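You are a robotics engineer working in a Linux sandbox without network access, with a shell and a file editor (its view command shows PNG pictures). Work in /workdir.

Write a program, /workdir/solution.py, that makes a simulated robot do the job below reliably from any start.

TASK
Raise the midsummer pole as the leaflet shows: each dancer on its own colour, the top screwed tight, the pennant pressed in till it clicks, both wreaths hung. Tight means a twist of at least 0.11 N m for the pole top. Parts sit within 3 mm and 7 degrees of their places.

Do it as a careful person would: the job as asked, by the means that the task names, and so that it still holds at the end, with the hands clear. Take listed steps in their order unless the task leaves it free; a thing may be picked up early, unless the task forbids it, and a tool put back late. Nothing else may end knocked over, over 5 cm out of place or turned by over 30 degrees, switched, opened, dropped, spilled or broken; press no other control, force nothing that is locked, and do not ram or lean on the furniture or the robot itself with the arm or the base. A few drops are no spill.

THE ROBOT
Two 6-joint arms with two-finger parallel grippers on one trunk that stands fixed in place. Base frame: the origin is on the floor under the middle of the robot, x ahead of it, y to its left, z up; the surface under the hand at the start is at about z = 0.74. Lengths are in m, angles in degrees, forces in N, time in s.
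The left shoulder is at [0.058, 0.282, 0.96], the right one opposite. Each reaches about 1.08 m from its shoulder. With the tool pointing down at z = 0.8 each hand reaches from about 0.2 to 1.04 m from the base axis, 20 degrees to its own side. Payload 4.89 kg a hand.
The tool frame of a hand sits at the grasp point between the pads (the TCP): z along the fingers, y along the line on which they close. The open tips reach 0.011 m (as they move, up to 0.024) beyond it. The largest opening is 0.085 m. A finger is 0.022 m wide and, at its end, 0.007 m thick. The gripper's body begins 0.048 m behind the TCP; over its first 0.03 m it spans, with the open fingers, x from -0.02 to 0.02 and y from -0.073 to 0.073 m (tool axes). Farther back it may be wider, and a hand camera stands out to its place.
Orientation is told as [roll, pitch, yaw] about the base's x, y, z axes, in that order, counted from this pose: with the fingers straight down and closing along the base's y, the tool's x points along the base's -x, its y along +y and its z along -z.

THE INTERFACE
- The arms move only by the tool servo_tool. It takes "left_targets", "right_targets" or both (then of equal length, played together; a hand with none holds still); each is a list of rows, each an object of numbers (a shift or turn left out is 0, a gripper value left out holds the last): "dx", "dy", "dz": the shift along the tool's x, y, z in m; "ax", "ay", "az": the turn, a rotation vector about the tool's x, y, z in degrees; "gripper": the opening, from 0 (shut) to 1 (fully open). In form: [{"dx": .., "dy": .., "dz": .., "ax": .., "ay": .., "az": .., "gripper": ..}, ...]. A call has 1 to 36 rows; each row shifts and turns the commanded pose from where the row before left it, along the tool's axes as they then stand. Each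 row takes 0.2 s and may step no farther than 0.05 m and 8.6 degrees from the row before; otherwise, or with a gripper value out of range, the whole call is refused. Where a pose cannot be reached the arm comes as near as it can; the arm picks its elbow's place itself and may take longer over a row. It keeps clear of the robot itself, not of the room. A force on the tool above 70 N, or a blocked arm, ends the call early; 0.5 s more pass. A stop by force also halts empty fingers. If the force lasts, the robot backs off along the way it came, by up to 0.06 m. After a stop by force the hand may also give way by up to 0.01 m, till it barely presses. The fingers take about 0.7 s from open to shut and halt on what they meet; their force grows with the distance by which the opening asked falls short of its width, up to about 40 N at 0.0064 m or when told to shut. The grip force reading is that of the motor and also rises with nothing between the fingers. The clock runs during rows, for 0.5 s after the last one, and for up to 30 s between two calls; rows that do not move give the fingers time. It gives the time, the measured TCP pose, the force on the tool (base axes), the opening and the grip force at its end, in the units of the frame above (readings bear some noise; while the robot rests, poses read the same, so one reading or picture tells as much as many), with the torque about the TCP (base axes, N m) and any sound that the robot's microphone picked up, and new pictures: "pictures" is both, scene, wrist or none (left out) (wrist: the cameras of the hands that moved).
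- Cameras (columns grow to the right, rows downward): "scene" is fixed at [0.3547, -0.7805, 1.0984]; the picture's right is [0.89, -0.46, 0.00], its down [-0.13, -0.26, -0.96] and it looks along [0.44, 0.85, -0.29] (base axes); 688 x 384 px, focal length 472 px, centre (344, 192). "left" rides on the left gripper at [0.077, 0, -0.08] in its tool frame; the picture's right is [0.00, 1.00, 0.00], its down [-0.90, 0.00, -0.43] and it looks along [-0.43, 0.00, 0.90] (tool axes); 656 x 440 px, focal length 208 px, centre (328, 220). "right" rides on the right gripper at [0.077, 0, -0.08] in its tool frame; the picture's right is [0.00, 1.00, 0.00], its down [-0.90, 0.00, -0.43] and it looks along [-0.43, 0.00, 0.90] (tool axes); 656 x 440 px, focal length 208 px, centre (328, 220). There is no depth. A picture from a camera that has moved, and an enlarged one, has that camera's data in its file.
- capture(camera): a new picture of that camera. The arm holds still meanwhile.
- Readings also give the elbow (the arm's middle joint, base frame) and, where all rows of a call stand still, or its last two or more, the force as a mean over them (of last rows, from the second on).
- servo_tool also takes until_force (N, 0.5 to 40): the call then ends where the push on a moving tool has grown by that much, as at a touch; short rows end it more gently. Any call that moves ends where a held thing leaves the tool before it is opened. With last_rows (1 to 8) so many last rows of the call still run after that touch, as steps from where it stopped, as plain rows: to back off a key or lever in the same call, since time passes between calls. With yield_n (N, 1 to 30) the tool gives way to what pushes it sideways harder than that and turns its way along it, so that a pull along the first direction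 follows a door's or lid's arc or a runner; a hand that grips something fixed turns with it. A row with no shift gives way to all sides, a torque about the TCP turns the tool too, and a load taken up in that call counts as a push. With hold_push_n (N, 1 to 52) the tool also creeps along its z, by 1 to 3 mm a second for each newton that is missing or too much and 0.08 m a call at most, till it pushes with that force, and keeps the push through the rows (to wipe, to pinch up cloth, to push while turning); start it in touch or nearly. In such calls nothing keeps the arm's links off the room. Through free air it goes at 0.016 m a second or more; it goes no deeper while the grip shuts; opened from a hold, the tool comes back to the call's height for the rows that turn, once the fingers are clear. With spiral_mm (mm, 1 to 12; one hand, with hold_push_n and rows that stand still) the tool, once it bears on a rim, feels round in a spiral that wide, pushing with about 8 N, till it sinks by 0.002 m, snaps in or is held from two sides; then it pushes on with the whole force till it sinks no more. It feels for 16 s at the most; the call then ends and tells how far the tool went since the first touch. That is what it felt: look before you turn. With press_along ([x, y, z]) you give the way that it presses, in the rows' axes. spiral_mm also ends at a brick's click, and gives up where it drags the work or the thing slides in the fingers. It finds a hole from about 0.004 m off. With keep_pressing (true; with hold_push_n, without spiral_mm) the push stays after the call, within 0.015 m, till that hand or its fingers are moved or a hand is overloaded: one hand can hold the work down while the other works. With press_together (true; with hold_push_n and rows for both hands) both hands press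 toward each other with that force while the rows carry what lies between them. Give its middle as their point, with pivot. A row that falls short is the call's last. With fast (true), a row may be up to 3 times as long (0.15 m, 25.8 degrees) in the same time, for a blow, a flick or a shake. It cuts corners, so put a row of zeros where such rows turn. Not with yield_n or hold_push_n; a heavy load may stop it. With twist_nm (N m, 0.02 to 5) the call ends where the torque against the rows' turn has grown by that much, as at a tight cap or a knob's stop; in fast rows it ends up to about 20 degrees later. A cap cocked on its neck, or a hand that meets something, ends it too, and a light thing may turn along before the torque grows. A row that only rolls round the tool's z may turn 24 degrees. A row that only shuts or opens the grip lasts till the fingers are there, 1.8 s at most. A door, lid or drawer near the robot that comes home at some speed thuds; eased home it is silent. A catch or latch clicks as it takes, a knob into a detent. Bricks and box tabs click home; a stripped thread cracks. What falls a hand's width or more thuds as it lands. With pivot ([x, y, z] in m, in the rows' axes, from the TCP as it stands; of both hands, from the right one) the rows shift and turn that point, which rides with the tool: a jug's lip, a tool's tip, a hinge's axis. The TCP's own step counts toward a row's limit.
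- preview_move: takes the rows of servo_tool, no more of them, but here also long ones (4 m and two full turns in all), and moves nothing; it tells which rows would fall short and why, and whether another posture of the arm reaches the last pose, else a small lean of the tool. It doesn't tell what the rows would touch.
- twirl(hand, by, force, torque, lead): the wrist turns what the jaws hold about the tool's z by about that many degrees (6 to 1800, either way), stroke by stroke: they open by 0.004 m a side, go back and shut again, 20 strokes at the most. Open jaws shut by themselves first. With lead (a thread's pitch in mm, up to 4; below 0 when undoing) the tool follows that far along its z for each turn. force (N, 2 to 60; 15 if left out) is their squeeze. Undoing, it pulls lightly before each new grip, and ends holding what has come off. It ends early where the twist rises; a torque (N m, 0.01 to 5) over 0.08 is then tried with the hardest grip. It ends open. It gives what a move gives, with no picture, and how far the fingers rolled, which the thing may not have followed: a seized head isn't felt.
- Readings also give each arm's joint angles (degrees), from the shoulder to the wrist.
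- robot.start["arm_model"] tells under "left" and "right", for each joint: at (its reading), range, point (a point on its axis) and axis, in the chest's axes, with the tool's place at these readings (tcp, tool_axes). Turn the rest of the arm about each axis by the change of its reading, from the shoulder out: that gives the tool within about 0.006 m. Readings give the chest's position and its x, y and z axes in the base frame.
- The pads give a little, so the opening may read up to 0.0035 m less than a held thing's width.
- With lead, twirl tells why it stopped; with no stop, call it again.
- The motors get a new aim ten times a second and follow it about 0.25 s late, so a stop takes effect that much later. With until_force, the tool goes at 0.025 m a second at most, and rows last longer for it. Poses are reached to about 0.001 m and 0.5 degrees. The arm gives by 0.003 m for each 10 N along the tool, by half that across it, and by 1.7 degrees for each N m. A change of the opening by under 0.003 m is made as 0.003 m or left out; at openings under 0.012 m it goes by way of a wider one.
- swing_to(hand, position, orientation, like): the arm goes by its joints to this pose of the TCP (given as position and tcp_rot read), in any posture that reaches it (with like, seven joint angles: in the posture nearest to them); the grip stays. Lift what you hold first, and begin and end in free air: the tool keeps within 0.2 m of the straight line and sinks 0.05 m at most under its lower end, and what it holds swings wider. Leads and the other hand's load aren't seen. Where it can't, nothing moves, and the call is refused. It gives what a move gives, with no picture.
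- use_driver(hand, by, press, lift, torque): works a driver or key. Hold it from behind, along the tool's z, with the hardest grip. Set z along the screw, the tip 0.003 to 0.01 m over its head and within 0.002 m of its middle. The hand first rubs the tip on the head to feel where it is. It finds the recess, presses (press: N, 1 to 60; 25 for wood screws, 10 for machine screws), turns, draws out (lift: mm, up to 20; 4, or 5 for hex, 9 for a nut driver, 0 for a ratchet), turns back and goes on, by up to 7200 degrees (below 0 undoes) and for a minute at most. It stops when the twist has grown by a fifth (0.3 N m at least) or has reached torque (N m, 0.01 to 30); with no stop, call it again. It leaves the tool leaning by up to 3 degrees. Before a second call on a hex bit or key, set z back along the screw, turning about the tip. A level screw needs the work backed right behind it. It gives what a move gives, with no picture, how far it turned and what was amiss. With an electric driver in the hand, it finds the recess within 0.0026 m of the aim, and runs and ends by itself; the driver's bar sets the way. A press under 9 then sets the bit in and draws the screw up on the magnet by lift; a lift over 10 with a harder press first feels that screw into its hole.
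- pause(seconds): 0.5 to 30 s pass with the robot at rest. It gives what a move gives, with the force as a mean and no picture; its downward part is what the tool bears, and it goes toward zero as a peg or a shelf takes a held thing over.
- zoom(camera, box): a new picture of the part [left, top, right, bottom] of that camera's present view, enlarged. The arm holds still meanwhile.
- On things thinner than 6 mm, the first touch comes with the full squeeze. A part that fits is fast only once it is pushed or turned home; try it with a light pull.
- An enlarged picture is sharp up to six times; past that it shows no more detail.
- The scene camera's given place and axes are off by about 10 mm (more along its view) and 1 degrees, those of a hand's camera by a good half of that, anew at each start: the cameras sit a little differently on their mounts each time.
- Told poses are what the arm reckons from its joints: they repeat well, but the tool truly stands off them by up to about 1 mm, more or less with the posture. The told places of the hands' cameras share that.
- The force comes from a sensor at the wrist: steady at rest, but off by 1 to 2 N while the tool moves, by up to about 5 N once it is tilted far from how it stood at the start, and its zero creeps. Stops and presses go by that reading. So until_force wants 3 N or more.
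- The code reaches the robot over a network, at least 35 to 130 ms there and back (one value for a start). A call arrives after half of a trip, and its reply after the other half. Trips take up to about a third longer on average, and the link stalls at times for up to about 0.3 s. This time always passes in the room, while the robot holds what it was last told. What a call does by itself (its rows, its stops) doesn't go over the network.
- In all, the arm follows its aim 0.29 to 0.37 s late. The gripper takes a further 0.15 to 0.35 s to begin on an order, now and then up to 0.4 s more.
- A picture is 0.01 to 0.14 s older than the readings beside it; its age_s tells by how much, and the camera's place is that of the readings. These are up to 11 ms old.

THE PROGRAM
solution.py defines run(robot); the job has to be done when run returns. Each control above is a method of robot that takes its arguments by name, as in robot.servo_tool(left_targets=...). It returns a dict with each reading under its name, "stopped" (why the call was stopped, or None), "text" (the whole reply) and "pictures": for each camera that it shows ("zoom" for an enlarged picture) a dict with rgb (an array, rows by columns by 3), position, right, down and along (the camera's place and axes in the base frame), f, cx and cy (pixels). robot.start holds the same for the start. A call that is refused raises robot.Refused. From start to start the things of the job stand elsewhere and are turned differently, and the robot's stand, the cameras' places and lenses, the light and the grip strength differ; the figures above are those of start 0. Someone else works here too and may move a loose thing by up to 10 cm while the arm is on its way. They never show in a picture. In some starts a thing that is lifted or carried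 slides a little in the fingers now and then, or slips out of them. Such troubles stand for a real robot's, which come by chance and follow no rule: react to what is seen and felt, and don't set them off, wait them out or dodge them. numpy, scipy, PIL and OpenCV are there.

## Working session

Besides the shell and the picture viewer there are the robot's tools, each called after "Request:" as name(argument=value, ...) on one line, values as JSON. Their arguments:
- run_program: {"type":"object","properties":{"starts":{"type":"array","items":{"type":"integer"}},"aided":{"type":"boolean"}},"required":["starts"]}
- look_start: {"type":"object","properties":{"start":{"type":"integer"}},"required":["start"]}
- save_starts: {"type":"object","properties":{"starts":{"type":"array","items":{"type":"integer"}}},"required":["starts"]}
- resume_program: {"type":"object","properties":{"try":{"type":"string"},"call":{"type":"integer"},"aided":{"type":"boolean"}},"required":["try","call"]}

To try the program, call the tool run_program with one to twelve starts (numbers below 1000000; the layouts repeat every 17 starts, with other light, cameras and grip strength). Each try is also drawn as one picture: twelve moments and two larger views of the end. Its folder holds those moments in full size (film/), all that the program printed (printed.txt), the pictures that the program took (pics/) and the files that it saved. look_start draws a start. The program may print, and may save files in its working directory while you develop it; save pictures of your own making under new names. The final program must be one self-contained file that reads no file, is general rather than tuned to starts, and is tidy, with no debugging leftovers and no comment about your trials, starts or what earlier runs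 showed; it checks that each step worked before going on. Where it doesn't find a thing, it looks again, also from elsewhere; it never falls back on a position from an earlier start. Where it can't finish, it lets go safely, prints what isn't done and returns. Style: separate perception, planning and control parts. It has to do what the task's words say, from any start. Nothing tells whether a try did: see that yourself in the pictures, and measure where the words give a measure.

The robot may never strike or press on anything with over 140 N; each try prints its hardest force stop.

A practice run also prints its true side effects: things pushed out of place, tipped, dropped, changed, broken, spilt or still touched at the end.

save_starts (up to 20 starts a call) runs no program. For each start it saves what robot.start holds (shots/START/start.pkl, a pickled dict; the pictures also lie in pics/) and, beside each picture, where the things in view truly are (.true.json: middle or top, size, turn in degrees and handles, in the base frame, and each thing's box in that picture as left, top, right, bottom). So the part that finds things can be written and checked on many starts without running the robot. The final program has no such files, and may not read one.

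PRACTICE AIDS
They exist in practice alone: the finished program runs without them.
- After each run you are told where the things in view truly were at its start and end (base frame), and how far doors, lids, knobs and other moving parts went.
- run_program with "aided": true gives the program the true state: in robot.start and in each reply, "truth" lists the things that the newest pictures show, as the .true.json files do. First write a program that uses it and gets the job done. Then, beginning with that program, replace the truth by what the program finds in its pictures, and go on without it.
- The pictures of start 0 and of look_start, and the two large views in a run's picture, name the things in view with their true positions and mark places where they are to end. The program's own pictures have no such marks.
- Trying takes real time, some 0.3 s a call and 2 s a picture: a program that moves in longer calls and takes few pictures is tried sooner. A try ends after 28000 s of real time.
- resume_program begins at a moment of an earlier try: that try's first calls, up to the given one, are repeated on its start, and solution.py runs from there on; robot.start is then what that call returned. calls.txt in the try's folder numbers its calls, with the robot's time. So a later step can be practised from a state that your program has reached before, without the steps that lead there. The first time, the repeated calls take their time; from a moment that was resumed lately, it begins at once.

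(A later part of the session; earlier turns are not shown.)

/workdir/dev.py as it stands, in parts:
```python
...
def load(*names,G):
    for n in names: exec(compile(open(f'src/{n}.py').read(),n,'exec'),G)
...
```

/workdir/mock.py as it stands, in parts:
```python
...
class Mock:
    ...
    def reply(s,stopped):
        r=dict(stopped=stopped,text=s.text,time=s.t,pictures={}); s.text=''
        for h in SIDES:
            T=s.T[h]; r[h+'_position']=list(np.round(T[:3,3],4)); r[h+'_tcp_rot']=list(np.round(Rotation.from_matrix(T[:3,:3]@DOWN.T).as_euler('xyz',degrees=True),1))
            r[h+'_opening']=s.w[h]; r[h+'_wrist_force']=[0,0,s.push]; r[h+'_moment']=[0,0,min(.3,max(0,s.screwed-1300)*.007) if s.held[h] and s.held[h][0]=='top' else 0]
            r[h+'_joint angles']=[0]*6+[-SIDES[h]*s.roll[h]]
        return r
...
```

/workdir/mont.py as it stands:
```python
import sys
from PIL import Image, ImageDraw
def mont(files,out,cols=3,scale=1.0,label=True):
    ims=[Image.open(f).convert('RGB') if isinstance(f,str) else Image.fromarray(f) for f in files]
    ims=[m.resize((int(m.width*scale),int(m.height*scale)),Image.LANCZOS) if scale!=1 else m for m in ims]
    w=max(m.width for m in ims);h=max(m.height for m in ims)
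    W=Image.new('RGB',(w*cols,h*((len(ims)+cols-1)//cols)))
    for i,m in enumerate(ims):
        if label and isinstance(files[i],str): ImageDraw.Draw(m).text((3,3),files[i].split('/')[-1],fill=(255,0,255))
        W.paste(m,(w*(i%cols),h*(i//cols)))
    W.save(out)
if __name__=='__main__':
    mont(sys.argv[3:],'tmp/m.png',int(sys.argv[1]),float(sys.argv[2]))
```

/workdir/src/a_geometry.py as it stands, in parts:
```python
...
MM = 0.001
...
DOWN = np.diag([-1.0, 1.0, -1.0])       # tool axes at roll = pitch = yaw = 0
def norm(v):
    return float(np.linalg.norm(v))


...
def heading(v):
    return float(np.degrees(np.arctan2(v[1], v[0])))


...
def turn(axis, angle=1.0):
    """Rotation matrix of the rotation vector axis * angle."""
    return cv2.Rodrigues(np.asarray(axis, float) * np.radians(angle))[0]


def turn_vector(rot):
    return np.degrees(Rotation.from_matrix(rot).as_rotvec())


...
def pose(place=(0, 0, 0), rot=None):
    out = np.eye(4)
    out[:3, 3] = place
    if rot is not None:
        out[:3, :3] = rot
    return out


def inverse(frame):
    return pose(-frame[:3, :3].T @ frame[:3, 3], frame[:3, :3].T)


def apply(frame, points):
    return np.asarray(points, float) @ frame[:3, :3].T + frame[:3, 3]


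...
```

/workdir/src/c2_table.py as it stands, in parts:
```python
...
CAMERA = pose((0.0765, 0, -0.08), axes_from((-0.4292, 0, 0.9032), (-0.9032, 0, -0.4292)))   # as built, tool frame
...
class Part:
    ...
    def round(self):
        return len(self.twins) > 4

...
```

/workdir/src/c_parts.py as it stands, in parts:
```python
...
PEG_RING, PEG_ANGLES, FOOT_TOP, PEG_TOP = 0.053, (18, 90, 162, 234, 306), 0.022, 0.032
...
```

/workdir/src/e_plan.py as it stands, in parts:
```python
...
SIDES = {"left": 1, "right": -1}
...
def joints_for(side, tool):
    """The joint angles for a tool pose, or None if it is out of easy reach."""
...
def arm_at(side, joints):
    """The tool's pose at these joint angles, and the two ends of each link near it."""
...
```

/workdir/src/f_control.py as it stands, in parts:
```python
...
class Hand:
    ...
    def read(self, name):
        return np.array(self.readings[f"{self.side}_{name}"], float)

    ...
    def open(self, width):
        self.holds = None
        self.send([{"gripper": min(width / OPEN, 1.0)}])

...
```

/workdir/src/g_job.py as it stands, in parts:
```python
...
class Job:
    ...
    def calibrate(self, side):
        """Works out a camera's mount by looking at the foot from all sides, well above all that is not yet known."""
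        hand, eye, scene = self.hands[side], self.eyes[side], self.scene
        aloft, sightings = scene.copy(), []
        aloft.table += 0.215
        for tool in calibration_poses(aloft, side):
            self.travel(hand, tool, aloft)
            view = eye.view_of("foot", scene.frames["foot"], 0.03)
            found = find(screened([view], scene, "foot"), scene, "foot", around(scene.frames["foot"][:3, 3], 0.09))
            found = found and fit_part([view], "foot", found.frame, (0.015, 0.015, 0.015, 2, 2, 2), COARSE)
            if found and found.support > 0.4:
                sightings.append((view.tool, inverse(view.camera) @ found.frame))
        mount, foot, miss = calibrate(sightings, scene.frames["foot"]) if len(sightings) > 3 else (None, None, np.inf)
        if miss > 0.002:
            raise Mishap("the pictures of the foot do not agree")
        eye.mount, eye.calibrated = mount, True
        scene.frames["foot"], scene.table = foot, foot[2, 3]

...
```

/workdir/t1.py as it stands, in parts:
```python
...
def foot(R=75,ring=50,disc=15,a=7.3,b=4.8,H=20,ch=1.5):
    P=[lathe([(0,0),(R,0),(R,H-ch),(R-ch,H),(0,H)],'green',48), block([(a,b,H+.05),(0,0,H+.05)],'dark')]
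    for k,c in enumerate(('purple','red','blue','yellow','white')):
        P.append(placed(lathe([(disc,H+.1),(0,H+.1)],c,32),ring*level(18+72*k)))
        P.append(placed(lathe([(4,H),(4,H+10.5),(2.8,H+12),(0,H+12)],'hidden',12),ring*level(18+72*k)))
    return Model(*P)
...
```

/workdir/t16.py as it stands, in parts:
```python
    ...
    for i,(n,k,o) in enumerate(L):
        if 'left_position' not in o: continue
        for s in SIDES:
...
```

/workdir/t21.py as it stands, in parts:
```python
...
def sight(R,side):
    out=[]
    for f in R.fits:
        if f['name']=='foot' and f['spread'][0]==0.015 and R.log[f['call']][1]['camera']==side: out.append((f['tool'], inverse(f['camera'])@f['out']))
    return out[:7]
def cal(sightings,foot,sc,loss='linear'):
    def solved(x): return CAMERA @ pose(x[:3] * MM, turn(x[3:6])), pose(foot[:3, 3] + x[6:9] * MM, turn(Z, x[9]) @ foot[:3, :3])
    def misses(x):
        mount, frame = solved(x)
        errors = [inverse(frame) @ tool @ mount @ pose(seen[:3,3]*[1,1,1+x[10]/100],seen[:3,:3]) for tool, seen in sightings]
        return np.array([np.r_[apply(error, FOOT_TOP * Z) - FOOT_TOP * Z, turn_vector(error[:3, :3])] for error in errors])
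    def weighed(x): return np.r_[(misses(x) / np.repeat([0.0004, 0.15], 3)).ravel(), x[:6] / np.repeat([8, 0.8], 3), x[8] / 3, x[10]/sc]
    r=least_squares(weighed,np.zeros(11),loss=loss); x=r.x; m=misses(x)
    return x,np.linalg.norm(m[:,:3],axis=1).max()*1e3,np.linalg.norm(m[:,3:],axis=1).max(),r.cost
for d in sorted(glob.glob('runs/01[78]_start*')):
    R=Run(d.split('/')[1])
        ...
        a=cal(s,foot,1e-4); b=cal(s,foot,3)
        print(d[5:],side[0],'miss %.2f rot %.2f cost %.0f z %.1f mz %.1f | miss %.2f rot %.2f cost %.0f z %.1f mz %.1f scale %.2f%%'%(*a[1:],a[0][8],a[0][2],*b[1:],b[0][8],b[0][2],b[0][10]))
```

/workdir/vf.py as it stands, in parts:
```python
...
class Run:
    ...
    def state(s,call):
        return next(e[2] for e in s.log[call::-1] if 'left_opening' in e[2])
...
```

```bash
cd /workdir && export OMP_NUM_THREADS=1 OPENBLAS_NUM_THREADS=1 && cat > t21b.py <<'E'
exec(open('t21.py').read().split('def cal(')[0])
def cal(sightings,foot,sc,loss='linear'):
    def solved(x): return CAMERA @ pose(x[:3] * MM, turn(x[3:6])), pose(foot[:3, 3] + x[6:9] * MM, turn([x[10],x[11],x[9]]) @ foot[:3, :3])
    def misses(x):
        mount, frame = solved(x)
        errors = [inverse(frame) @ tool @ mount @ seen for tool, seen in sightings]
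        return np.array([np.r_[apply(error, FOOT_TOP * Z) - FOOT_TOP * Z, turn_vector(error[:3, :3])] for error in errors])
    def weighed(x): return np.r_[(misses(x) / np.repeat([0.0004, 0.15], 3)).ravel(), x[:6] / np.repeat([8, 0.8], 3), x[8] / 3, x[10:]/sc]
    r=least_squares(weighed,np.zeros(12),loss=loss); x=r.x; m=misses(x)
    return x,np.linalg.norm(m[:,:3],axis=1).max()*1e3,np.linalg.norm(m[:,3:],axis=1).max(),r.cost,m
for d in ['runs/018_start25','runs/018_start31','runs/018_start27','runs/018_start24']:
    R=Run(d.split('/')[1])
    for side in ['left']:
        s=sight(R,side)
        f0=s[0][0]@CAMERA@s[0][1]; foot=pose((f0[0,3],f0[1,3],.74),turn(Z,heading(f0[:3,0])))
        b=cal(s,foot,3)
        print(d[5:],side[0],'miss %.2f rot %.2f cost %.0f'%b[1:4],b[0])
        print(b[4]*[1e3,1e3,1e3,1,1,1])
R=Run('018_start25')
for c in range(17,32):
    n,k,o=R.log[c]
    if n=='zoom':
        p=o['pictures']['zoom']; st=R.state(c); tool=pose(st['left_position'],Rotation.from_euler('xyz',st['left_tcp_rot'],degrees=True).as_matrix()@DOWN)
        cam=pose(p['position'],np.column_stack([p['right'],p['down'],p['along']])); m=inverse(tool)@cam; d=inverse(CAMERA)@m
        print(c,p['age_s'],p['f'],d[:3,3]*1e3,turn_vector(d[:3,:3]),st['left_joint angles'],st['left_wrist_force'])
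E
python t21b.py; python - <<'E'
import json,glob
for f in glob.glob('/workdir/shots/8/pics/*scene*.true.json')+glob.glob('/workdir/shots/8/*scene*.true.json'):
    for t in json.load(open(f)) if isinstance(json.load(open(f)),list) else json.load(open(f)).get('things',[]): print(str(t)[:200])
E
```

```text
018_start25 l miss 3.54 rot 0.39 cost 93 [-0.25  1.72 11.01  0.27  0.8  -0.62 -2.34  2.1   0.74  0.75 -0.33  0.37]
[[-0.48 -1.01  1.07 -0.36  0.15 -0.03]
 [-0.22 -1.04  0.57 -0.09 -0.04 -0.21]
 [-1.15  0.59  1.14  0.15  0.22  0.2 ]
 [ 0.9   0.82  1.92 -0.03 -0.09  0.09]
 [ 0.58  0.38 -1.05  0.1  -0.13 -0.07]
 [-0.11  0.12 -0.14  0.08 -0.08  0.14]
 [ 0.48  0.14 -3.5   0.14 -0.03 -0.13]]
018_start31 l miss 1.18 rot 0.15 cost 16 [-1.64  3.93  8.77  0.3   0.61  0.2  -2.45  3.03  1.29 -0.02  0.1  -0.17]
[[ 0.16  0.05 -0.02  0.1   0.07 -0.09]
 [ 0.35  0.18 -0.48 -0.01 -0.08  0.03]
 [-0.22 -0.3  -0.67 -0.11 -0.   -0.07]
 [ 0.06 -0.04  0.54 -0.03 -0.04  0.04]
 [ 0.01 -0.14  1.17 -0.02 -0.08  0.06]
 [-0.32 -0.04  0.5   0.03  0.11 -0.02]
 [-0.04  0.3  -1.02  0.03  0.01  0.05]]
018_start27 l miss 1.08 rot 0.13 cost 9 [ 1.65 -1.41 -5.63  0.28  0.13 -0.13 -1.19 -4.75 -0.95  0.13 -0.06  0.08]
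[[-0.    0.12  0.44  0.04  0.04  0.  ]
 [-0.73 -0.22 -0.08  0.04  0.07 -0.06]
 [-0.01  0.15  0.33 -0.04  0.01  0.02]
 [ 0.23 -0.14  0.4  -0.03 -0.02  0.04]
 [ 0.23 -0.06 -0.12 -0.1  -0.08  0.02]
 [ 0.31  0.3  -0.99  0.04 -0.04 -0.04]
 [-0.03 -0.15  0.02  0.04  0.03  0.01]]
018_start24 l miss 0.37 rot 0.07 cost 2 [ 5.31 -0.57  0.16  0.23 -0.26 -0.17 -2.79 -3.16  1.38  0.09 -0.08 -0.11]
[[ 0.12  0.18  0.07 -0.06 -0.02  0.03]
 [ 0.04 -0.07  0.14 -0.   -0.01 -0.02]
 [-0.32  0.04  0.06  0.    0.02  0.02]
 [-0.21 -0.1  -0.12 -0.    0.02 -0.03]
 [ 0.33 -0.01  0.11  0.03 -0.06  0.02]
 [ 0.02 -0.02 -0.37  0.02 -0.   -0.04]
 [ 0.02 -0.02  0.14  0.    0.05  0.01]]
18 0.127 661.7 [ 0.77 -0.35  0.61] [-0.13 -0.04 -0.04] [14.7, 28.4, 0.0, 81.0, 120.0, 77.1, 117.9] [0.3, -0.3, 0.7]
20 0.13 911.1 [ 0.73 -0.83  0.05] [-0.08  0.02 -0.02] [-2.6, -1.9, 0.0, 129.8, 157.1, 55.9, 59.2] [1.0, -0.2, 1.3]
22 0.13 624.0 [ 0.08 -1.38  0.46] [-0.1   0.04 -0.04] [20.9, 57.0, 0.0, 27.2, 76.9, 86.9, 23.2] [-0.7, -0.4, 0.3]
24 0.136 883.3 [-0.08 -1.44  0.1 ] [-0.12  0.04  0.02] [-3.1, 21.0, 0.0, 90.3, 112.8, 56.3, -28.7] [0.2, -1.5, 1.0]
26 0.134 878.7 [-1.05 -0.74 -0.1 ] [-0.04  0.02  0.02] [25.8, 7.4, 0.0, 116.7, 157.8, 95.4, -49.9] [1.6, 1.5, 0.8]
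28 0.106 663.5 [-0.99 -0.58  0.67] [-0.01  0.05  0.07] [29.0, 42.4, 0.0, 53.9, 98.8, 99.8, -83.5] [0.0, 1.2, 0.4]
30 0.127 1003.8 [-0.53  0.37  0.09] [-0.02 -0.01  0.05] [55.9, 20.5, 0.0, 107.6, 151.4, 137.8, -83.2] [1.4, 3.9, 1.4]
{'name': 'maypole foot', 'centre': [0.733, -0.007, 0.756], 'size': [0.15, 0.15, 0.032], 'yaw': -19.0, 'tilt': 0, 'foot_top_z': [0.74, 0.772], 'box': [327, 177, 377, 217]}
{'name': 'peg dancer', 'centre': [0.71, 0.157, 0.766], 'size': [0.024, 0.024, 0.052], 'yaw': 6.0, 'tilt': 0, 'foot_top_z': [0.74, 0.792], 'box': [355, 230, 364, 247]}
{'name': 'peg dancer', 'centre': [0.979, -0.025, 0.766], 'size': [0.024, 0.024, 0.052], 'yaw': -51.0, 'tilt': 0, 'foot_top_z': [0.74, 0.792], 'box': [268, 179, 277, 195]}
{'name': 'peg dancer', 'centre': [0.868, 0.315, 0.766], 'size': [0.024, 0.024, 0.052], 'yaw': 160.0, 'tilt': 0, 'foot_top_z': [0.74, 0.792], 'box': [290, 281, 300, 299]}
{'name': 'peg dancer', 'centre': [0.88, 0.116, 0.766], 'size': [0.024, 0.024, 0.052], 'yaw': -111.0, 'tilt': 0, 'foot_top_z': [0.74, 0.792], 'box': [295, 216, 304, 232]}
{'name': 'peg dancer', 'centre': [1.019, 0.322, 0.766], 'size': [0.024, 0.024, 0.052], 'yaw': -10.0, 'tilt': 0, 'foot_top_z': [0.74, 0.792], 'box': [225, 282, 238, 299]}
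{'name': 'garlanded pole', 'centre': [0.81, -0.29, 0.842], 'size': [0.021, 0.021, 0.191], 'yaw': -90.0, 'tilt': 0, 'foot_top_z': [0.747, 0.938], 'box': [328, 92, 335, 137]}
{'name': 'crossbar', 'centre': [0.72, -0.255, 0.746], 'size': [0.17, 0.02, 0.012], 'yaw': 97.0, 'tilt': 0, 'foot_top_z': [0.74, 0.752], 'box': [352, 131, 362, 162]}
{'name': 'flower wreath', 'centre': [0.852, 0.408, 0.751], 'size': [0.06, 0.018, 0.074], 'yaw': 152.0, 'tilt': 93, 'foot_top_z': [0.732, 0.771], 'box': [286, 316, 310, 347]}
{'name': 'flower wreath', 'centre': [0.734, 0.351, 0.747], 'size': [0.06, 0.018, 0.074], 'yaw': 116.0, 'tilt': 86, 'foot_top_z': [0.736, 0.759], 'box': [335, 297, 364, 320]}
{'name': 'pole top', 'centre': [0.914, -0.075, 0.752], 'size': [0.026, 0.026, 0.055], 'yaw': 19.0, 'tilt': 94, 'foot_top_z': [0.738, 0.767], 'box': [287, 173, 305, 184]}
{'name': 'pennant', 'centre': [0.835, -0.206, 0.777], 'size': [0.055, 0.006, 0.063], 'yaw': 10.0, 'tilt': 2, 'foot_top_z': [0.744, 0.809], 'box': [315, 139, 331, 150]}
{'name': 'address label', 'centre': [0.785, 0.62, 0.815], 'size': [0.076, 0.114, 0.0], 'yaw': -90.0, 'tilt': 0, 'foot_top_z': [0.814, 0.816]}
```

```bash
cd /workdir && export OMP_NUM_THREADS=1 OPENBLAS_NUM_THREADS=1 && cat > t21c.py <<'E'
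exec(open('t21.py').read().split('def cal(')[0])
def cal(side,sightings,foot,sc,loss='linear'):
    js=[joints_for(side,t) for t,_ in sightings]
    def solved(x): return CAMERA @ pose(x[:3] * MM, turn(x[3:6])), pose(foot[:3, 3] + x[6:9] * MM, turn([0,0,x[9]]) @ foot[:3, :3])
    def misses(x):
        mount, frame = solved(x)
        errors = [inverse(frame) @ tool @inverse(arm_at(side,j)[0])@arm_at(side,j+np.r_[x[10:15],0])[0]@ mount @ seen for (tool, seen),j in zip(sightings,js)]
        return np.array([np.r_[apply(error, FOOT_TOP * Z) - FOOT_TOP * Z, turn_vector(error[:3, :3])] for error in errors])
    def weighed(x): return np.r_[(misses(x) / np.repeat([0.0004, 0.15], 3)).ravel(), x[:6] / np.repeat([8, 0.8], 3), x[8] / 3, x[10:]/sc]
    r=least_squares(weighed,np.zeros(15),loss=loss); x=r.x; m=misses(x)
    return x,np.linalg.norm(m[:,:3],axis=1).max()*1e3,np.linalg.norm(m[:,3:],axis=1).max(),r.cost,m
for d in sorted(glob.glob('runs/01[78]_start*')):
    R=Run(d.split('/')[1])
    for side in SIDES:
        s=sight(R,side)
        if not s: continue
        f0=s[0][0]@CAMERA@s[0][1]; foot=pose((f0[0,3],f0[1,3],.74),turn(Z,heading(f0[:3,0])))
        b=cal(side,s,foot,.5)
        print(d[5:],side[0],'miss %.2f rot %.2f cost %.0f'%b[1:4],b[0][:6],b[0][8].round(1),b[0][10:])
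E
python t21c.py
```

```text
017_start0 l miss 0.60 rot 0.32 cost 9 [-1.98  6.4   4.68 -0.49  0.35  0.07] -1.1 [ 0.    0.13 -0.01  0.08  0.04]
017_start0 r miss 0.44 rot 0.14 cost 3 [ 0.1  -1.26  4.2   0.37  0.2   0.14] -0.5 [ 0.    0.1  -0.01  0.09  0.02]
017_start2 l miss 0.38 rot 0.09 cost 3 [ 2.16 -0.88  8.4  -0.38  0.25  0.38] -0.3 [-0.    0.07 -0.07  0.08 -0.01]
017_start2 r miss 0.42 rot 0.09 cost 3 [ 4.05 -4.55 -2.25 -0.37 -0.44  0.18] -0.6 [ 0.    0.04  0.08  0.07 -0.  ]
017_start4 l miss 0.29 rot 0.12 cost 2 [ 1.82  2.95  4.44 -0.14 -0.27  0.04] -0.5 [ 0.    0.04  0.02  0.05 -0.02]
017_start4 r miss 0.34 rot 0.09 cost 2 [-0.99 -2.61 -0.13  0.38  0.46  0.2 ] -0.4 [ 0.    0.04  0.01 -0.02 -0.07]
017_start6 l miss 0.28 rot 0.13 cost 3 [ 3.74 -3.35 -2.74  0.32 -0.77 -0.4 ] -1.1 [-0.    0.16 -0.12 -0.03  0.05]
017_start6 r miss 0.32 rot 0.13 cost 3 [-1.02  1.5  -7.41 -0.09  0.29 -0.84] 0.0 [ 0.    0.02 -0.03  0.03  0.03]
018_start19 l miss 0.35 rot 0.16 cost 3 [-0.09 -1.4   0.79 -0.15 -0.22 -0.17] -0.4 [-0.    0.07 -0.01  0.03 -0.01]
018_start19 r miss 0.38 rot 0.12 cost 3 [ 8.77 -5.96 -8.17 -0.16  0.25  0.08] -0.4 [ 0.    0.02  0.03  0.01 -0.06]
018_start24 l miss 0.30 rot 0.08 cost 2 [ 5.34 -0.55 -0.11  0.21 -0.27 -0.16] -0.4 [0.   0.12 0.03 0.03 0.05]
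018_start24 r miss 0.47 rot 0.10 cost 5 [ 1.78  1.1  14.55 -0.44  0.18  0.13] 0.0 [-0.    0.01 -0.02  0.   -0.02]
018_start25 l miss 0.38 rot 0.14 cost 5 [-0.02  1.3  11.52  0.18  0.58 -0.54] -0.4 [-0.    0.04  0.15  0.41  0.49]
018_start27 l miss 0.33 rot 0.11 cost 3 [ 1.7  -1.39 -5.53  0.29  0.09 -0.13] -0.9 [-0.    0.07 -0.1   0.04  0.11]
018_start27 r miss 0.23 rot 0.15 cost 4 [-8.38 -3.95 -8.64  0.2  -0.1   0.59] -0.6 [-0.    0.06  0.02  0.06 -0.03]
018_start28 l miss 0.32 rot 0.13 cost 2 [ 1.18 -0.01  0.82  0.05  0.43 -0.28] -0.1 [-0.    0.05 -0.07 -0.    0.  ]
018_start28 r miss 0.38 rot 0.10 cost 5 [ 0.51 -1.29 17.9  -0.44  0.01 -0.34] -0.4 [ 0.    0.08 -0.06  0.   -0.04]
018_start29 l miss 0.28 rot 0.14 cost 2 [ 0.99  1.85  5.11 -0.15  0.29 -0.03] -0.0 [-0.    0.05 -0.02  0.01 -0.03]
018_start29 r miss 0.27 rot 0.09 cost 3 [-8.69  6.83 -6.59  0.16 -0.37  0.24] -0.6 [-0.    0.07  0.    0.06 -0.01]
018_start31 l miss 0.19 rot 0.14 cost 3 [-1.63  3.96  8.59  0.32  0.65  0.15] -0.3 [ 0.    0.14 -0.    0.03 -0.17]
018_start31 r miss 0.35 rot 0.11 cost 2 [ 0.58 -0.35  2.12 -0.25 -0.27  0.47] 0.0 [-0.    0.04 -0.02  0.04 -0.  ]
018_start33 l miss 0.32 rot 0.11 cost 2 [-0.54 -1.19 -5.06  0.2   0.16  0.3 ] -1.1 [-0.    0.12 -0.01  0.04  0.03]
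018_start33 r miss 0.50 rot 0.10 cost 3 [ 5.47  0.17  4.92  0.12 -0.3   0.48] -0.8 [0.   0.06 0.05 0.11 0.  ]
```

```bash
cd /workdir && awk '$1>=455 && $1<=530' runs/018_start33/trace.txt | cut -c1-200; echo; awk '$1>=440 && $1<=500' runs/018_start28/trace.txt | cut -c1-200
```

```text
 455  940.4       roll_by 5 2.5 -> 0 roll 38 at[735.9 -61.7 952.3] F[-1.2 0.7 0.4] M[-0.09 -0.16 0.28] w24.1
 462  955.4   travel right [550.0 -420.0 1120.0] ->  lean 10 roll -17
 463  955.4   ~ level foot sup 0.94 sc 0.96 at [736.0 -60.8 740.4] d [1.2 0.5 0.0] [0.0 -0.1 -0.2]
 464  955.4   ~ seat crossbar sup 0.94 sc 0.94 at [736.2 -60.9 912.3] d [0.6 -0.3 0.0] [-0.2 -0.3 -3.0]
 465  955.4   ~ seat top sup 0.90 sc 0.95 at [735.8 -60.8 924.3] d [1.5 0.9 0.0] [-0.2 -0.2 0.0]
 465  955.4 fit_in pennant carry(2.7 right w6 c0.0 tilt0 sp16 goal[736 -61 964])
 465  955.4   grasp right pennant carry(2.7 right w6 c0.0 tilt0 sp16 goal[736 -61 964])
 469  968.2     travel right [813.2 -259.5 847.5] ->  lean 2 roll -7
 471  969.4     ~ level pennant sup 0.98 sc 0.90 at [810.2 -259.8 746.1] d [0.6 0.3 0.0] [-0.0 -0.1 0.2]
 473  974.9     feel [-1.9 -0.4 -54.0] 5 -> 0 at[811.9 -259.1 793.6] F[0.4 0.7 -0.6] M[-0.11 0.06 0.01] w22.0
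 474  976.5     shut ->  at[812.0 -259.3 793.6] F[0.8 0.0 -0.4] M[-0.05 0.10 0.01] w6.1
 474  976.5   lift right pennant 
 475  978.8     feel [0.0 0.0 31.0] 12 -> 0 at[812.4 -259.2 824.7] F[0.8 0.8 -1.2] M[-0.12 0.12 -0.02] w6.1
 475  978.8   insert right  [735.7 -60.3 1011.4]
 477  987.1     travel right [735.9 -60.3 1051.5] ->  lean 0 roll 107
 478  987.1     ~ hand pennant sup 1.00 sc 0.44 at [735.7 -61.3 1003.5] d [-0.4 -0.1 0.0] [0.2 -0.0 -0.0]
 479  987.1     ~ level foot sup 1.00 sc 0.96 at [735.3 -60.6 740.4] d [-0.7 0.1 0.0] [0.0 -0.0 0.1]
 481  989.5     ~ hand pennant sup 1.00 sc 0.30 at [735.2 -60.2 992.7] d [0.0 -0.0 0.0] [0.0 -0.0 0.0]
 482  989.5     ~ seat top sup 0.88 sc 0.95 at [735.5 -60.6 924.4] d [0.4 0.2 0.0] [-0.0 0.2 -0.0]
 487  996.5     trim [735.8 -59.9 1029.5] ->  err[0.2 0.4 0.3] 0.4
 488  997.8     feel [-0.0 -0.1 -16.0] 4 0.002 -> 1 at[736.0 -59.5 1026.5] F[0.6 0.8 0.5] M[-0.10 0.07 0.00] w6.1
 489 1015.1       !! ['the right tool went since the first touch: [0.0014, -0.0018, -0.0006]']
 489 1015.1     spiral [-1.9 -4.7 -1000.0] ->  at[737.2 -61.1 1025.8] F[0.1 1.2 6.9] M[-0.10 0.08 -0.01] w6.1
 493 1020.0     ~ hand pennant sup 0.50 sc 0.15 at [734.7 -69.0 977.7] d [-8.8 -1.1 15.6] [0.8 -0.4 -0.6]
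 494 1020.0     ~ seat top sup 0.91 sc 0.95 at [735.7 -60.8 924.4] d [0.2 -0.2 0.0] [0.0 0.0 -0.0]
 495 1023.1     trim [736.0 -52.0 1045.2] ->  err[-0.1 -0.2 0.1] 0.2
 496 1025.5     feel [-0.0 -0.1 -16.0] 4 0.002 -> 0 at[736.0 -52.3 1029.2] F[0.0 0.8 -0.5] M[-0.10 0.01 0.00] w6.1
 497 1026.8   !! ['heard: thud']
 499 1029.4   ~ seat pennant sup 0.00 sc 0.00 at [735.6 -60.7 970.0] d [-0.1 -0.1 0.0] [0.0 -0.0 -0.0]
 499 1029.4   MISHAP the pennant is not in its place
 499 1029.4 empty_hands
 499 1029.4 take_stock
 499 1029.4   survey 
 501 1035.1     travel right [700.0 -330.0 1100.0] ->  lean 16 roll -4
 504 1038.7     travel right [700.0 -70.0 1100.0] ->  lean 16 roll 19
 508 1046.4     travel left [700.0 190.0 1100.0] ->  lean 16 roll -9
 511 1050.2     travel left [700.0 470.0 1100.0] ->  lean 16 roll 18
 513 1050.2   forget_moved 
 513 1050.2     ~ find foot sup 0.62 sc 0.86 at [735.8 -61.1 756.2] yaw -89 zz 1.00
 513 1050.2   seek   
 513 1050.2     ~ find pennant sup 0.67 sc 0.95 at [915.7 0.3 743.7] yaw -66 zz 0.02
 513 1050.2 empty_hands
 513 1050.2 take_stock
 513 1050.2   survey 
 515 1066.0     travel right [700.0 -330.0 1100.0] ->  lean 16 roll -4
 519 1070.7     travel right [700.0 -70.0 1100.0] ->  lean 16 roll 19
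 523 1078.4     travel left [700.0 190.0 1100.0] ->  lean 16 roll -9
 526 1082.2     travel left [700.0 470.0 1100.0] ->  lean 16 roll 18
 528 1082.2   forget_moved 
 528 1082.2     ~ find foot sup 0.63 sc 0.86 at [735.8 -61.2 756.2] yaw -89 zz 1.00
 528 1082.2   seek   
 528 1082.2 empty_hands
 529 1091.0 travel left [550.0 420.0 1120.0] ->  lean 10 roll 17

 440  910.9       roll_by 5 2.5 -> 0 roll 35 at[718.6 9.2 952.9] F[0.3 -0.5 -0.1] M[0.07 0.04 0.15] w23.9
 441  912.2       roll_by 5 2.5 -> 0 roll 40 at[718.6 9.1 952.9] F[0.2 0.0 0.3] M[0.06 0.03 0.18] w23.9
 442  913.5       roll_by 5 2.5 -> 0 roll 45 at[718.6 9.1 952.9] F[-0.5 0.1 0.6] M[-0.03 0.00 0.26] w23.9
 449  929.4   travel right [550.0 -420.0 1120.0] ->  lean 10 roll -17
 450  929.4   ~ level foot sup 0.98 sc 0.95 at [718.6 8.4 740.3] d [-0.8 0.0 -0.0] [0.1 0.0 -0.0]
 451  929.4   ~ seat crossbar sup 0.91 sc 0.93 at [719.0 8.3 912.3] d [-0.1 -0.1 -0.0] [-0.1 -0.4 -2.6]
 452  929.4   ~ seat top sup 0.95 sc 0.95 at [718.7 8.4 924.3] d [1.5 0.5 -0.0] [-0.3 -0.3 0.0]
 452  929.4 fit_in pennant carry(2.5 right w6 c0.0 tilt0 sp16 goal[719 9 964])
 452  929.4   grasp right pennant carry(2.5 right w6 c0.0 tilt0 sp16 goal[719 9 964])
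 454  940.2     travel right [813.3 -159.3 847.5] ->  lean 2 roll -0
 456  941.5     ~ level pennant sup 0.98 sc 0.90 at [810.2 -160.1 746.1] d [0.6 -0.2 0.0] [-0.0 -0.1 0.2]
 458  946.5     feel [-1.9 -0.3 -54.0] 5 -> 0 at[812.5 -159.8 793.2] F[-0.5 -0.3 0.2] M[0.08 -0.05 0.08] w21.7
 459  948.0     shut ->  at[812.4 -159.9 793.4] F[-0.3 -0.1 0.3] M[0.00 -0.07 0.08] w6.1
 459  948.0   lift right pennant 
 460  950.4     feel [0.0 0.0 31.0] 12 -> 0 at[812.5 -159.8 824.6] F[-0.5 -0.1 -0.7] M[0.05 -0.07 0.02] w6.1
 460  950.4   insert right  [718.6 9.1 1011.3]
 461  954.6       !! ['heard: thud', 'stopped in row 18 (right hand): the held thing left the tool; the commanded pose is now the measured one']
 462  956.7       MISHAP the pennant slipped out of the fingers
 462  956.7 empty_hands
 462  956.7 take_stock
 462  956.7   survey 
 463  961.3     travel right [700.0 -330.0 1100.0] ->  lean 16 roll -5
 466  965.1     travel right [700.0 -70.0 1100.0] ->  lean 16 roll 19
 471  974.1     travel left [700.0 190.0 1100.0] ->  lean 16 roll -9
 474  978.1     travel left [700.0 470.0 1100.0] ->  lean 16 roll 18
 476  978.1   forget_moved 
 476  978.1     ~ find foot sup 0.63 sc 0.89 at [719.2 8.2 756.3] yaw 91 zz 1.00
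 476  978.1   seek   
 476  978.1     ~ find pennant sup 0.66 sc 0.93 at [704.0 -135.0 743.8] yaw 40 zz 0.02
 476  978.1 empty_hands
 477  987.4 travel left [550.0 420.0 1120.0] ->  lean 10 roll 17
```

```bash
cd /workdir && export OMP_NUM_THREADS=1 OPENBLAS_NUM_THREADS=1 && python vf.py 018_start33 481 482 493 494; for r in 017_start0 017_start4 017_start6 018_start19 018_start24 018_start27 018_start29 018_start31; do echo == $r; awk '/fit_in pennant/{p=1} /fit_in (left|right)/{p=0} p' runs/$r/trace.txt | grep -v "travel\|level\|grasp\|lift\|shut" | cut -c1-170 | tail -n +4 | head -22; done
```

```text
== 017_start0
 463 1070.2   insert right  [709.8 68.7 1011.5]
 466 1078.8     ~ hand pennant sup 0.90 sc 0.40 at [710.2 69.5 1003.7] d [-0.9 -0.3 -0.0] [-0.2 -0.1 -0.4]
 469 1081.3     ~ hand pennant sup 0.98 sc 0.39 at [709.4 68.5 993.2] d [-0.3 0.0 -0.1] [-0.0 -0.1 0.0]
 470 1081.3     ~ seat top sup 0.80 sc 0.92 at [709.8 67.9 924.5] d [-0.1 0.4 0.0] [0.0 -0.1 0.0]
 474 1087.4     trim [709.6 67.7 1029.1] ->  err[-0.1 0.1 -0.5] 0.5
 475 1088.9     feel [-0.0 -0.0 -16.0] 4 0.002 -> 1 at[709.3 67.8 1026.4] F[0.2 0.1 1.6] M[-0.02 0.05 0.00] w6.0
 476 1106.4       !! ['the right tool went since the first touch: [0.0012, -0.0016, 0.0]']
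 476 1106.4     spiral [-0.0 -3.1 -1000.0] ->  at[710.8 66.3 1026.3] F[0.1 0.3 7.9] M[-0.03 0.06 0.00] w6.0
 480 1111.6     ~ hand pennant sup 1.00 sc 0.33 at [709.6 68.2 993.0] d [0.2 -0.0 -0.0] [0.1 -0.1 -0.1]
 481 1111.6     ~ seat top sup 0.79 sc 0.92 at [709.9 68.1 924.5] d [0.2 0.2 0.0] [0.1 -0.0 0.0]
 486 1119.0     trim [709.7 68.0 1029.1] ->  err[-0.5 -0.8 0.2] 0.5
 487 1120.5     feel [0.0 -0.0 -16.0] 4 0.002 -> 1 at[709.5 67.4 1026.3] F[0.0 0.3 1.0] M[-0.04 0.02 -0.01] w6.0
 488 1137.8       !! ['the right tool went since the first touch: [0.0013, 0.0019, 0.0001]']
 488 1137.8     spiral [0.9 -1.7 -1000.0] ->  at[710.7 69.2 1026.3] F[-0.1 -0.3 7.9] M[-0.05 0.06 -0.03] w6.0
 492 1143.1     ~ hand pennant sup 1.00 sc 0.31 at [710.2 68.3 992.9] d [-0.0 -0.0 -0.1] [-0.0 -0.1 -0.3]
 493 1143.1     ~ seat top sup 0.78 sc 0.91 at [709.8 68.3 924.5] d [-0.2 0.2 0.0] [0.0 -0.0 0.0]
 497 1149.4     trim [709.4 67.3 1029.0] ->  err[-0.4 -0.3 -0.3] 0.4
 498 1151.0     feel [0.0 -0.0 -16.0] 4 0.002 -> 1 at[709.4 67.6 1026.1] F[-0.3 0.3 1.2] M[-0.05 -0.02 -0.01] w6.0
 499 1168.3       !! ['the right tool went since the first touch: [0.0012, 0.0012, 0.0001]']
 499 1168.3     spiral [1.4 -1.0 -1000.0] ->  at[710.7 68.8 1026.3] F[-0.4 -0.5 8.6] M[-0.04 0.02 -0.01] w6.0
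 503 1173.5     ~ hand pennant sup 1.00 sc 0.34 at [709.4 67.9 993.0] d [0.1 0.0 -0.0] [-0.1 -0.1 -0.5]
 504 1173.5     ~ seat top sup 0.83 sc 0.91 at [710.1 68.6 924.5] d [0.4 0.3 0.0] [0.1 0.1 -0.0]
== 017_start4
 367  804.1   insert right  [780.0 -41.5 1011.4]
 370  812.1     ~ hand pennant sup 1.00 sc 0.44 at [780.0 -41.1 1004.0] d [-0.7 0.2 0.0] [-0.0 -0.0 -0.0]
 373  814.8     ~ hand pennant sup 1.00 sc 0.40 at [780.4 -41.4 992.6] d [-0.0 0.0 0.1] [-0.0 0.0 0.1]
 374  814.8     ~ seat top sup 0.84 sc 0.91 at [780.0 -41.8 924.3] d [-0.2 0.1 0.0] [0.3 0.2 0.0]
 376  819.0     trim [780.2 -42.2 1028.8] ->  err[-0.3 -0.1 0.0] 0.3
 377  821.6     feel [-0.0 0.0 -16.0] 4 0.002 -> 1 at[780.2 -42.1 1016.7] F[0.6 0.2 0.7] M[-0.07 0.08 -0.01] w5.9
 377  821.6   press_home right 30
 391  839.2   ~ seat pennant sup 0.82 sc 0.90 at [780.2 -41.5 963.9] d [0.1 0.3 0.0] [0.1 -0.0 0.3]
 391  839.2 press_pennant
 393  843.4   ~ seat top sup 0.83 sc 0.96 at [779.9 -41.6 924.3] d [-0.1 0.2 0.0] [0.0 -0.2 -0.0]
 398  851.5   trim [779.4 -41.8 1061.2] ->  err[0.8 -0.5 -0.2] 0.4
 399  853.3   feel [-0.0 -0.0 -14.0] 4 0.002 -> 1 at[779.4 -41.8 1056.4] F[0.6 0.4 1.4] M[-0.04 0.08 0.01] w0.0
 399  853.3   press_home right 34
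 404  859.1     !! ['heard: snap']
== 017_start6
 329  701.9   insert right  [708.8 70.7 1011.3]
 332  709.8     ~ hand pennant sup 0.93 sc 0.45 at [708.7 71.2 1004.1] d [-0.6 -0.2 -0.0] [-0.1 -0.0 -0.7]
 335  712.2     ~ hand pennant sup 0.93 sc 0.43 at [708.9 70.1 993.3] d [-0.1 0.0 -0.0] [-0.1 -0.0 -0.2]
 336  712.2     ~ seat top sup 0.89 sc 0.91 at [708.5 70.3 924.2] d [-0.0 0.3 -0.0] [0.3 -0.0 -0.0]
 340  718.4     trim [708.6 70.1 1028.7] ->  err[-0.0 -0.0 -0.1] 0.4
 341  720.9     feel [-0.0 0.0 -16.0] 4 0.002 -> 1 at[708.5 70.1 1016.4] F[0.1 -0.1 1.0] M[-0.04 -0.01 0.01] w6.0
 341  720.9   press_home right 30
 356  739.1   ~ seat pennant sup 0.83 sc 0.89 at [708.7 70.7 963.8] d [0.1 0.4 0.0] [0.1 -0.1 0.3]
 356  739.1 press_pennant
 361  750.8   ~ seat top sup 0.83 sc 0.96 at [708.5 70.9 924.2] d [-0.0 0.5 0.0] [-0.1 -0.2 -0.0]
 366  758.9   trim [708.2 70.9 1061.1] ->  err[0.6 -0.4 0.2] 0.1
 367  760.8   feel [-0.0 -0.0 -14.0] 4 0.002 -> 1 at[708.8 70.6 1056.3] F[-0.4 0.1 2.0] M[-0.02 -0.07 0.00] w0.0
 367  760.8   press_home left 34
 372  766.3     !! ['heard: snap']
== 018_start19
 445  926.7   insert right  [740.1 -30.0 1011.4]
 447  933.3     ~ hand pennant sup 1.00 sc nan at [740.2 -30.1 1004.4] d [-0.5 -0.1 -0.0] [0.0 -0.0 0.1]
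 450  935.7     ~ hand pennant sup 1.00 sc 0.06 at [740.1 -30.0 992.9] d [-0.1 -0.0 0.0] [-0.0 -0.0 0.0]
 451  935.7     ~ seat top sup 0.88 sc 0.94 at [740.3 -30.1 924.4] d [-0.1 -0.3 0.0] [0.2 0.1 -0.0]
 455  941.9     trim [740.1 -30.5 1028.8] ->  err[-0.5 -0.2 -0.3] 0.4
 456  943.5     feel [0.0 -0.0 -16.0] 4 0.002 -> 1 at[739.6 -31.0 1025.6] F[1.4 0.3 1.5] M[-0.06 0.18 0.02] w5.9
 457  960.9       !! ['the right tool went since the first touch: [0.0022, 0.0016, -0.0004]']
 457  960.9     spiral [0.3 -2.3 -1000.0] ->  at[742.2 -29.1 1025.5] F[0.8 0.2 9.1] M[-0.13 0.15 0.00] w5.9
 461  966.0     ~ hand pennant sup 0.82 sc 0.08 at [740.9 -30.2 992.8] d [0.5 -0.0 0.0] [-0.0 0.0 0.1]
 462  966.0     ~ seat top sup 0.91 sc 0.94 at [740.6 -29.5 924.4] d [0.3 0.6 -0.0] [0.2 -0.0 0.0]
 466  972.2     trim [740.3 -29.8 1028.8] ->  err[0.1 0.7 0.8] 0.1
 467  974.8     feel [0.0 0.0 -16.0] 4 0.002 -> 1 at[740.4 -28.9 1015.9] F[1.7 0.3 1.5] M[-0.02 0.22 0.03] w5.9
 470  978.9   ~ seat pennant sup 0.97 sc 0.92 at [740.2 -30.0 970.0] d [-0.3 -0.4 -0.0] [-0.3 0.1 -3.6]
 470  978.9 press_pennant
 472  982.8   ~ seat top sup 0.87 sc 0.97 at [740.3 -29.5 924.4] d [-0.3 0.0 0.0] [0.1 -0.2 -0.0]
 477  990.9   trim [740.1 -29.6 1063.2] ->  err[0.3 -0.1 0.3] 0.5
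 478  992.9   feel [-0.0 -0.0 -16.0] 4 0.002 -> 1 at[740.2 -30.2 1056.4] F[1.6 0.4 1.7] M[-0.07 0.20 0.02] w0.0
 478  992.9   press_home right
 483  998.5     !! ['heard: snap']
 486 1001.9   ~ seat pennant sup 0.59 sc 0.94 at [741.4 -29.0 964.0] d [1.3 0.6 0.0] [0.0 0.4 -0.1]
== 018_start24
 449  919.6   insert right  [737.8 -29.9 1011.2]
 452  928.0     ~ hand pennant sup 0.98 sc 0.41 at [737.9 -31.2 1003.7] d [-0.6 0.2 0.0] [-0.2 -0.0 -0.1]
 455  930.4     ~ hand pennant sup 0.98 sc 0.31 at [737.6 -30.1 993.2] d [-0.1 0.0 0.0] [-0.0 -0.0 -0.1]
 456  930.4     ~ seat top sup 0.97 sc 0.96 at [737.7 -29.2 924.1] d [0.3 0.1 0.0] [-0.2 0.2 -0.0]
 460  936.2     trim [737.6 -29.0 1028.1] ->  err[0.4 0.8 0.2] 0.5
 461  937.8     feel [0.0 -0.0 -16.0] 4 0.002 -> 1 at[738.0 -28.2 1025.3] F[-0.6 -0.1 0.7] M[0.02 -0.04 0.00] w6.0
 462  955.1       !! ['the right tool went since the first touch: [0.0014, 0.0006, -0.0007]']
 462  955.1     spiral [1.5 -2.2 -1000.0] ->  at[739.1 -28.2 1024.7] F[-1.2 -0.3 7.5] M[0.03 -0.09 0.00] w6.0
 466  960.2     ~ hand pennant sup 1.00 sc 0.24 at [738.0 -27.9 993.4] d [1.0 -0.0 -0.7] [0.0 1.9 -0.0]
 467  960.2     ~ seat top sup 1.00 sc 0.95 at [737.6 -29.3 924.1] d [-0.2 -0.1 0.0] [-0.1 0.1 -0.0]
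 471  966.7     trim [737.7 -28.5 1027.4] ->  err[0.5 0.0 0.5] 0.3
 472  969.3     feel [-0.0 -0.1 -16.0] 4 0.002 -> 1 at[738.1 -28.1 1015.6] F[-0.7 0.0 1.2] M[0.03 -0.04 0.00] w6.0
 476  974.3   ~ seat pennant sup 0.96 sc 0.94 at [737.8 -28.7 969.7] d [0.2 0.4 -0.0] [0.4 0.0 0.0]
 476  974.3 press_pennant
 478  979.6   ~ seat top sup 0.93 sc 0.96 at [737.8 -28.9 924.1] d [0.2 0.4 0.0] [0.3 -0.1 0.0]
 481  985.3   trim [737.8 -29.0 1063.0] ->  err[-0.3 -0.1 -0.2] 0.3
 482  987.2   feel [-0.0 -0.0 -16.0] 4 0.002 -> 1 at[737.3 -29.0 1056.4] F[-0.7 -0.4 1.2] M[0.05 -0.08 0.00] w0.0
 482  987.2   press_home right
 487  992.5     !! ['heard: snap']
 490  995.9   ~ seat pennant sup 0.52 sc 0.94 at [739.0 -29.7 963.7] d [1.2 -0.7 0.0] [0.0 0.4 0.2]
== 018_start27
 424  918.2   insert right  [754.6 0.3 1010.8]
 427  926.2     ~ hand pennant sup 1.00 sc 0.15 at [754.6 0.5 1003.3] d [-0.3 0.2 -0.0] [0.1 -0.0 -0.6]
 430  928.7     ~ hand pennant sup 1.00 sc 0.10 at [755.3 0.6 992.5] d [-0.1 0.0 0.0] [0.0 -0.0 0.1]
 431  928.7     ~ seat top sup 0.92 sc 0.92 at [754.2 0.3 923.8] d [-0.7 0.5 0.0] [0.2 -0.1 0.0]
 435  934.9     trim [753.8 -0.1 1028.2] ->  err[0.3 -0.8 -0.3] 0.4
 436  937.4     feel [0.1 -0.0 -16.0] 4 0.002 -> 1 at[753.5 -0.5 1016.7] F[0.3 0.2 1.7] M[-0.01 0.09 0.02] w6.1
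 439  942.1   ~ seat pennant sup 0.99 sc 0.88 at [754.1 0.5 969.4] d [-0.0 0.1 -0.0] [-0.0 0.2 -0.6]
 439  942.1 press_pennant
 443  952.7   ~ seat top sup 0.95 sc 0.96 at [754.0 0.1 923.8] d [-0.3 -0.3 0.0] [-0.1 -0.0 -0.0]
 449  962.0   trim [753.8 0.2 1062.7] ->  err[0.3 -0.5 0.5] 0.3
 450  964.1   feel [-0.0 -0.0 -16.0] 4 0.002 -> 1 at[754.2 -0.2 1055.4] F[0.1 -0.2 1.1] M[0.04 0.02 -0.01] w0.0
 450  964.1   press_home left
 455  969.7     !! ['heard: snap']
 458  973.1   ~ seat pennant sup 0.58 sc 0.94 at [755.1 -0.3 963.4] d [1.2 -0.5 0.0] [0.2 0.5 0.1]
== 018_start29
 446  948.5   insert right  [721.2 -7.4 1011.6]
 449  956.4     ~ hand pennant sup 0.82 sc nan at [721.0 -7.5 1004.5] d [-0.7 0.2 -0.0] [-0.1 -0.0 -0.0]
 452  958.9     ~ hand pennant sup 1.00 sc nan at [721.3 -8.4 993.7] d [0.0 0.0 0.0] [-0.0 -0.0 0.0]
 453  958.9     ~ seat top sup 0.91 sc 0.94 at [721.4 -7.6 924.5] d [-0.4 0.4 0.0] [0.2 0.1 0.0]
 457  965.4     trim [721.2 -8.3 1028.7] ->  err[-0.5 -0.1 -0.6] 0.4
 458  966.9     feel [0.0 0.0 -16.0] 4 0.002 -> 1 at[720.2 -8.9 1025.9] F[-0.7 0.1 0.8] M[-0.04 -0.13 0.01] w5.9
 459  984.2       !! ['the right tool went since the first touch: [0.0006, -0.002, -0.0006]']
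 459  984.2     spiral [0.6 2.4 -1000.0] ->  at[720.9 -10.8 1025.3] F[-0.5 -0.3 7.7] M[0.04 -0.05 0.00] w5.9
 464  990.5     ~ hand pennant sup 0.91 sc nan at [721.5 -7.9 993.4] d [0.3 0.1 0.0] [-0.0 0.0 0.0]
 465  990.5     ~ seat top sup 0.91 sc 0.94 at [721.3 -7.4 924.6] d [-0.1 0.3 0.0] [0.2 0.1 0.0]
 469  996.8     trim [721.2 -8.0 1028.7] ->  err[-0.2 0.7 -0.1] 0.6
 470  999.4     feel [-0.0 0.1 -16.0] 4 0.002 -> 1 at[720.9 -7.2 1015.9] F[-0.8 -0.4 0.6] M[0.06 -0.10 0.00] w5.9
 473 1004.1   ~ seat pennant sup 0.96 sc 0.90 at [721.3 -7.6 970.1] d [-0.1 0.0 -0.0] [-0.2 0.1 -4.5]
 473 1004.1 press_pennant
 478 1016.0   ~ seat top sup 0.93 sc 0.97 at [721.4 -7.5 924.6] d [0.1 -0.1 0.0] [-0.3 -0.2 -0.0]
 483 1024.3   trim [721.4 -7.5 1063.4] ->  err[0.6 0.4 -0.1] 0.4
 484 1026.4   feel [-0.0 -0.0 -16.0] 4 0.002 -> 1 at[721.9 -7.3 1056.1] F[0.9 0.1 1.8] M[0.00 0.11 0.00] w0.0
 484 1026.4   press_home left
 489 1032.0     !! ['heard: snap']
 492 1035.5   ~ seat pennant sup 0.59 sc 0.94 at [722.2 -8.2 964.2] d [0.8 -0.7 0.0] [0.2 0.5 -0.1]
== 018_start31
 420  909.5   insert right  [786.5 -44.6 1011.9]
 422  917.1     ~ hand pennant sup 1.00 sc 0.41 at [786.6 -44.6 1004.3] d [-0.4 -0.1 -0.0] [-0.0 -0.0 0.1]
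 425  919.5     ~ hand pennant sup 0.98 sc 0.33 at [786.7 -44.3 993.1] d [0.1 -0.0 -0.0] [0.0 0.0 0.1]
 426  919.5     ~ seat top sup 0.92 sc 0.94 at [787.2 -44.8 924.8] d [-0.0 0.4 0.0] [-0.1 0.4 -0.0]
 430  925.6     trim [787.2 -44.4 1029.2] ->  err[-0.1 -0.5 0.4] 0.1
 431  928.2     feel [0.0 -0.0 -16.0] 4 0.002 -> 1 at[786.9 -44.6 1016.8] F[-0.8 -1.0 1.6] M[0.17 -0.12 0.00] w6.1
 434  932.2   ~ seat pennant sup 0.99 sc 0.95 at [786.7 -44.5 970.4] d [-0.4 0.2 -0.0] [0.4 0.0 -0.1]
 434  932.2 press_pennant
 437  939.0   ~ seat top sup 0.88 sc 0.96 at [787.1 -45.2 924.8] d [-0.1 -0.4 0.0] [0.2 -0.2 0.0]
 442  947.0   trim [786.9 -45.3 1063.7] ->  err[-0.3 0.3 0.0] 0.3
 443  948.9   feel [-0.0 -0.0 -16.0] 4 0.002 -> 1 at[786.5 -44.8 1056.1] F[-0.8 -1.0 1.6] M[0.13 -0.12 0.00] w0.0
 443  948.9   press_home right
 448  954.4     !! ['heard: snap']
 451  957.8   ~ seat pennant sup 0.50 sc 0.94 at [788.0 -45.3 964.4] d [1.0 -0.0 0.0] [0.0 0.4 0.1]
```

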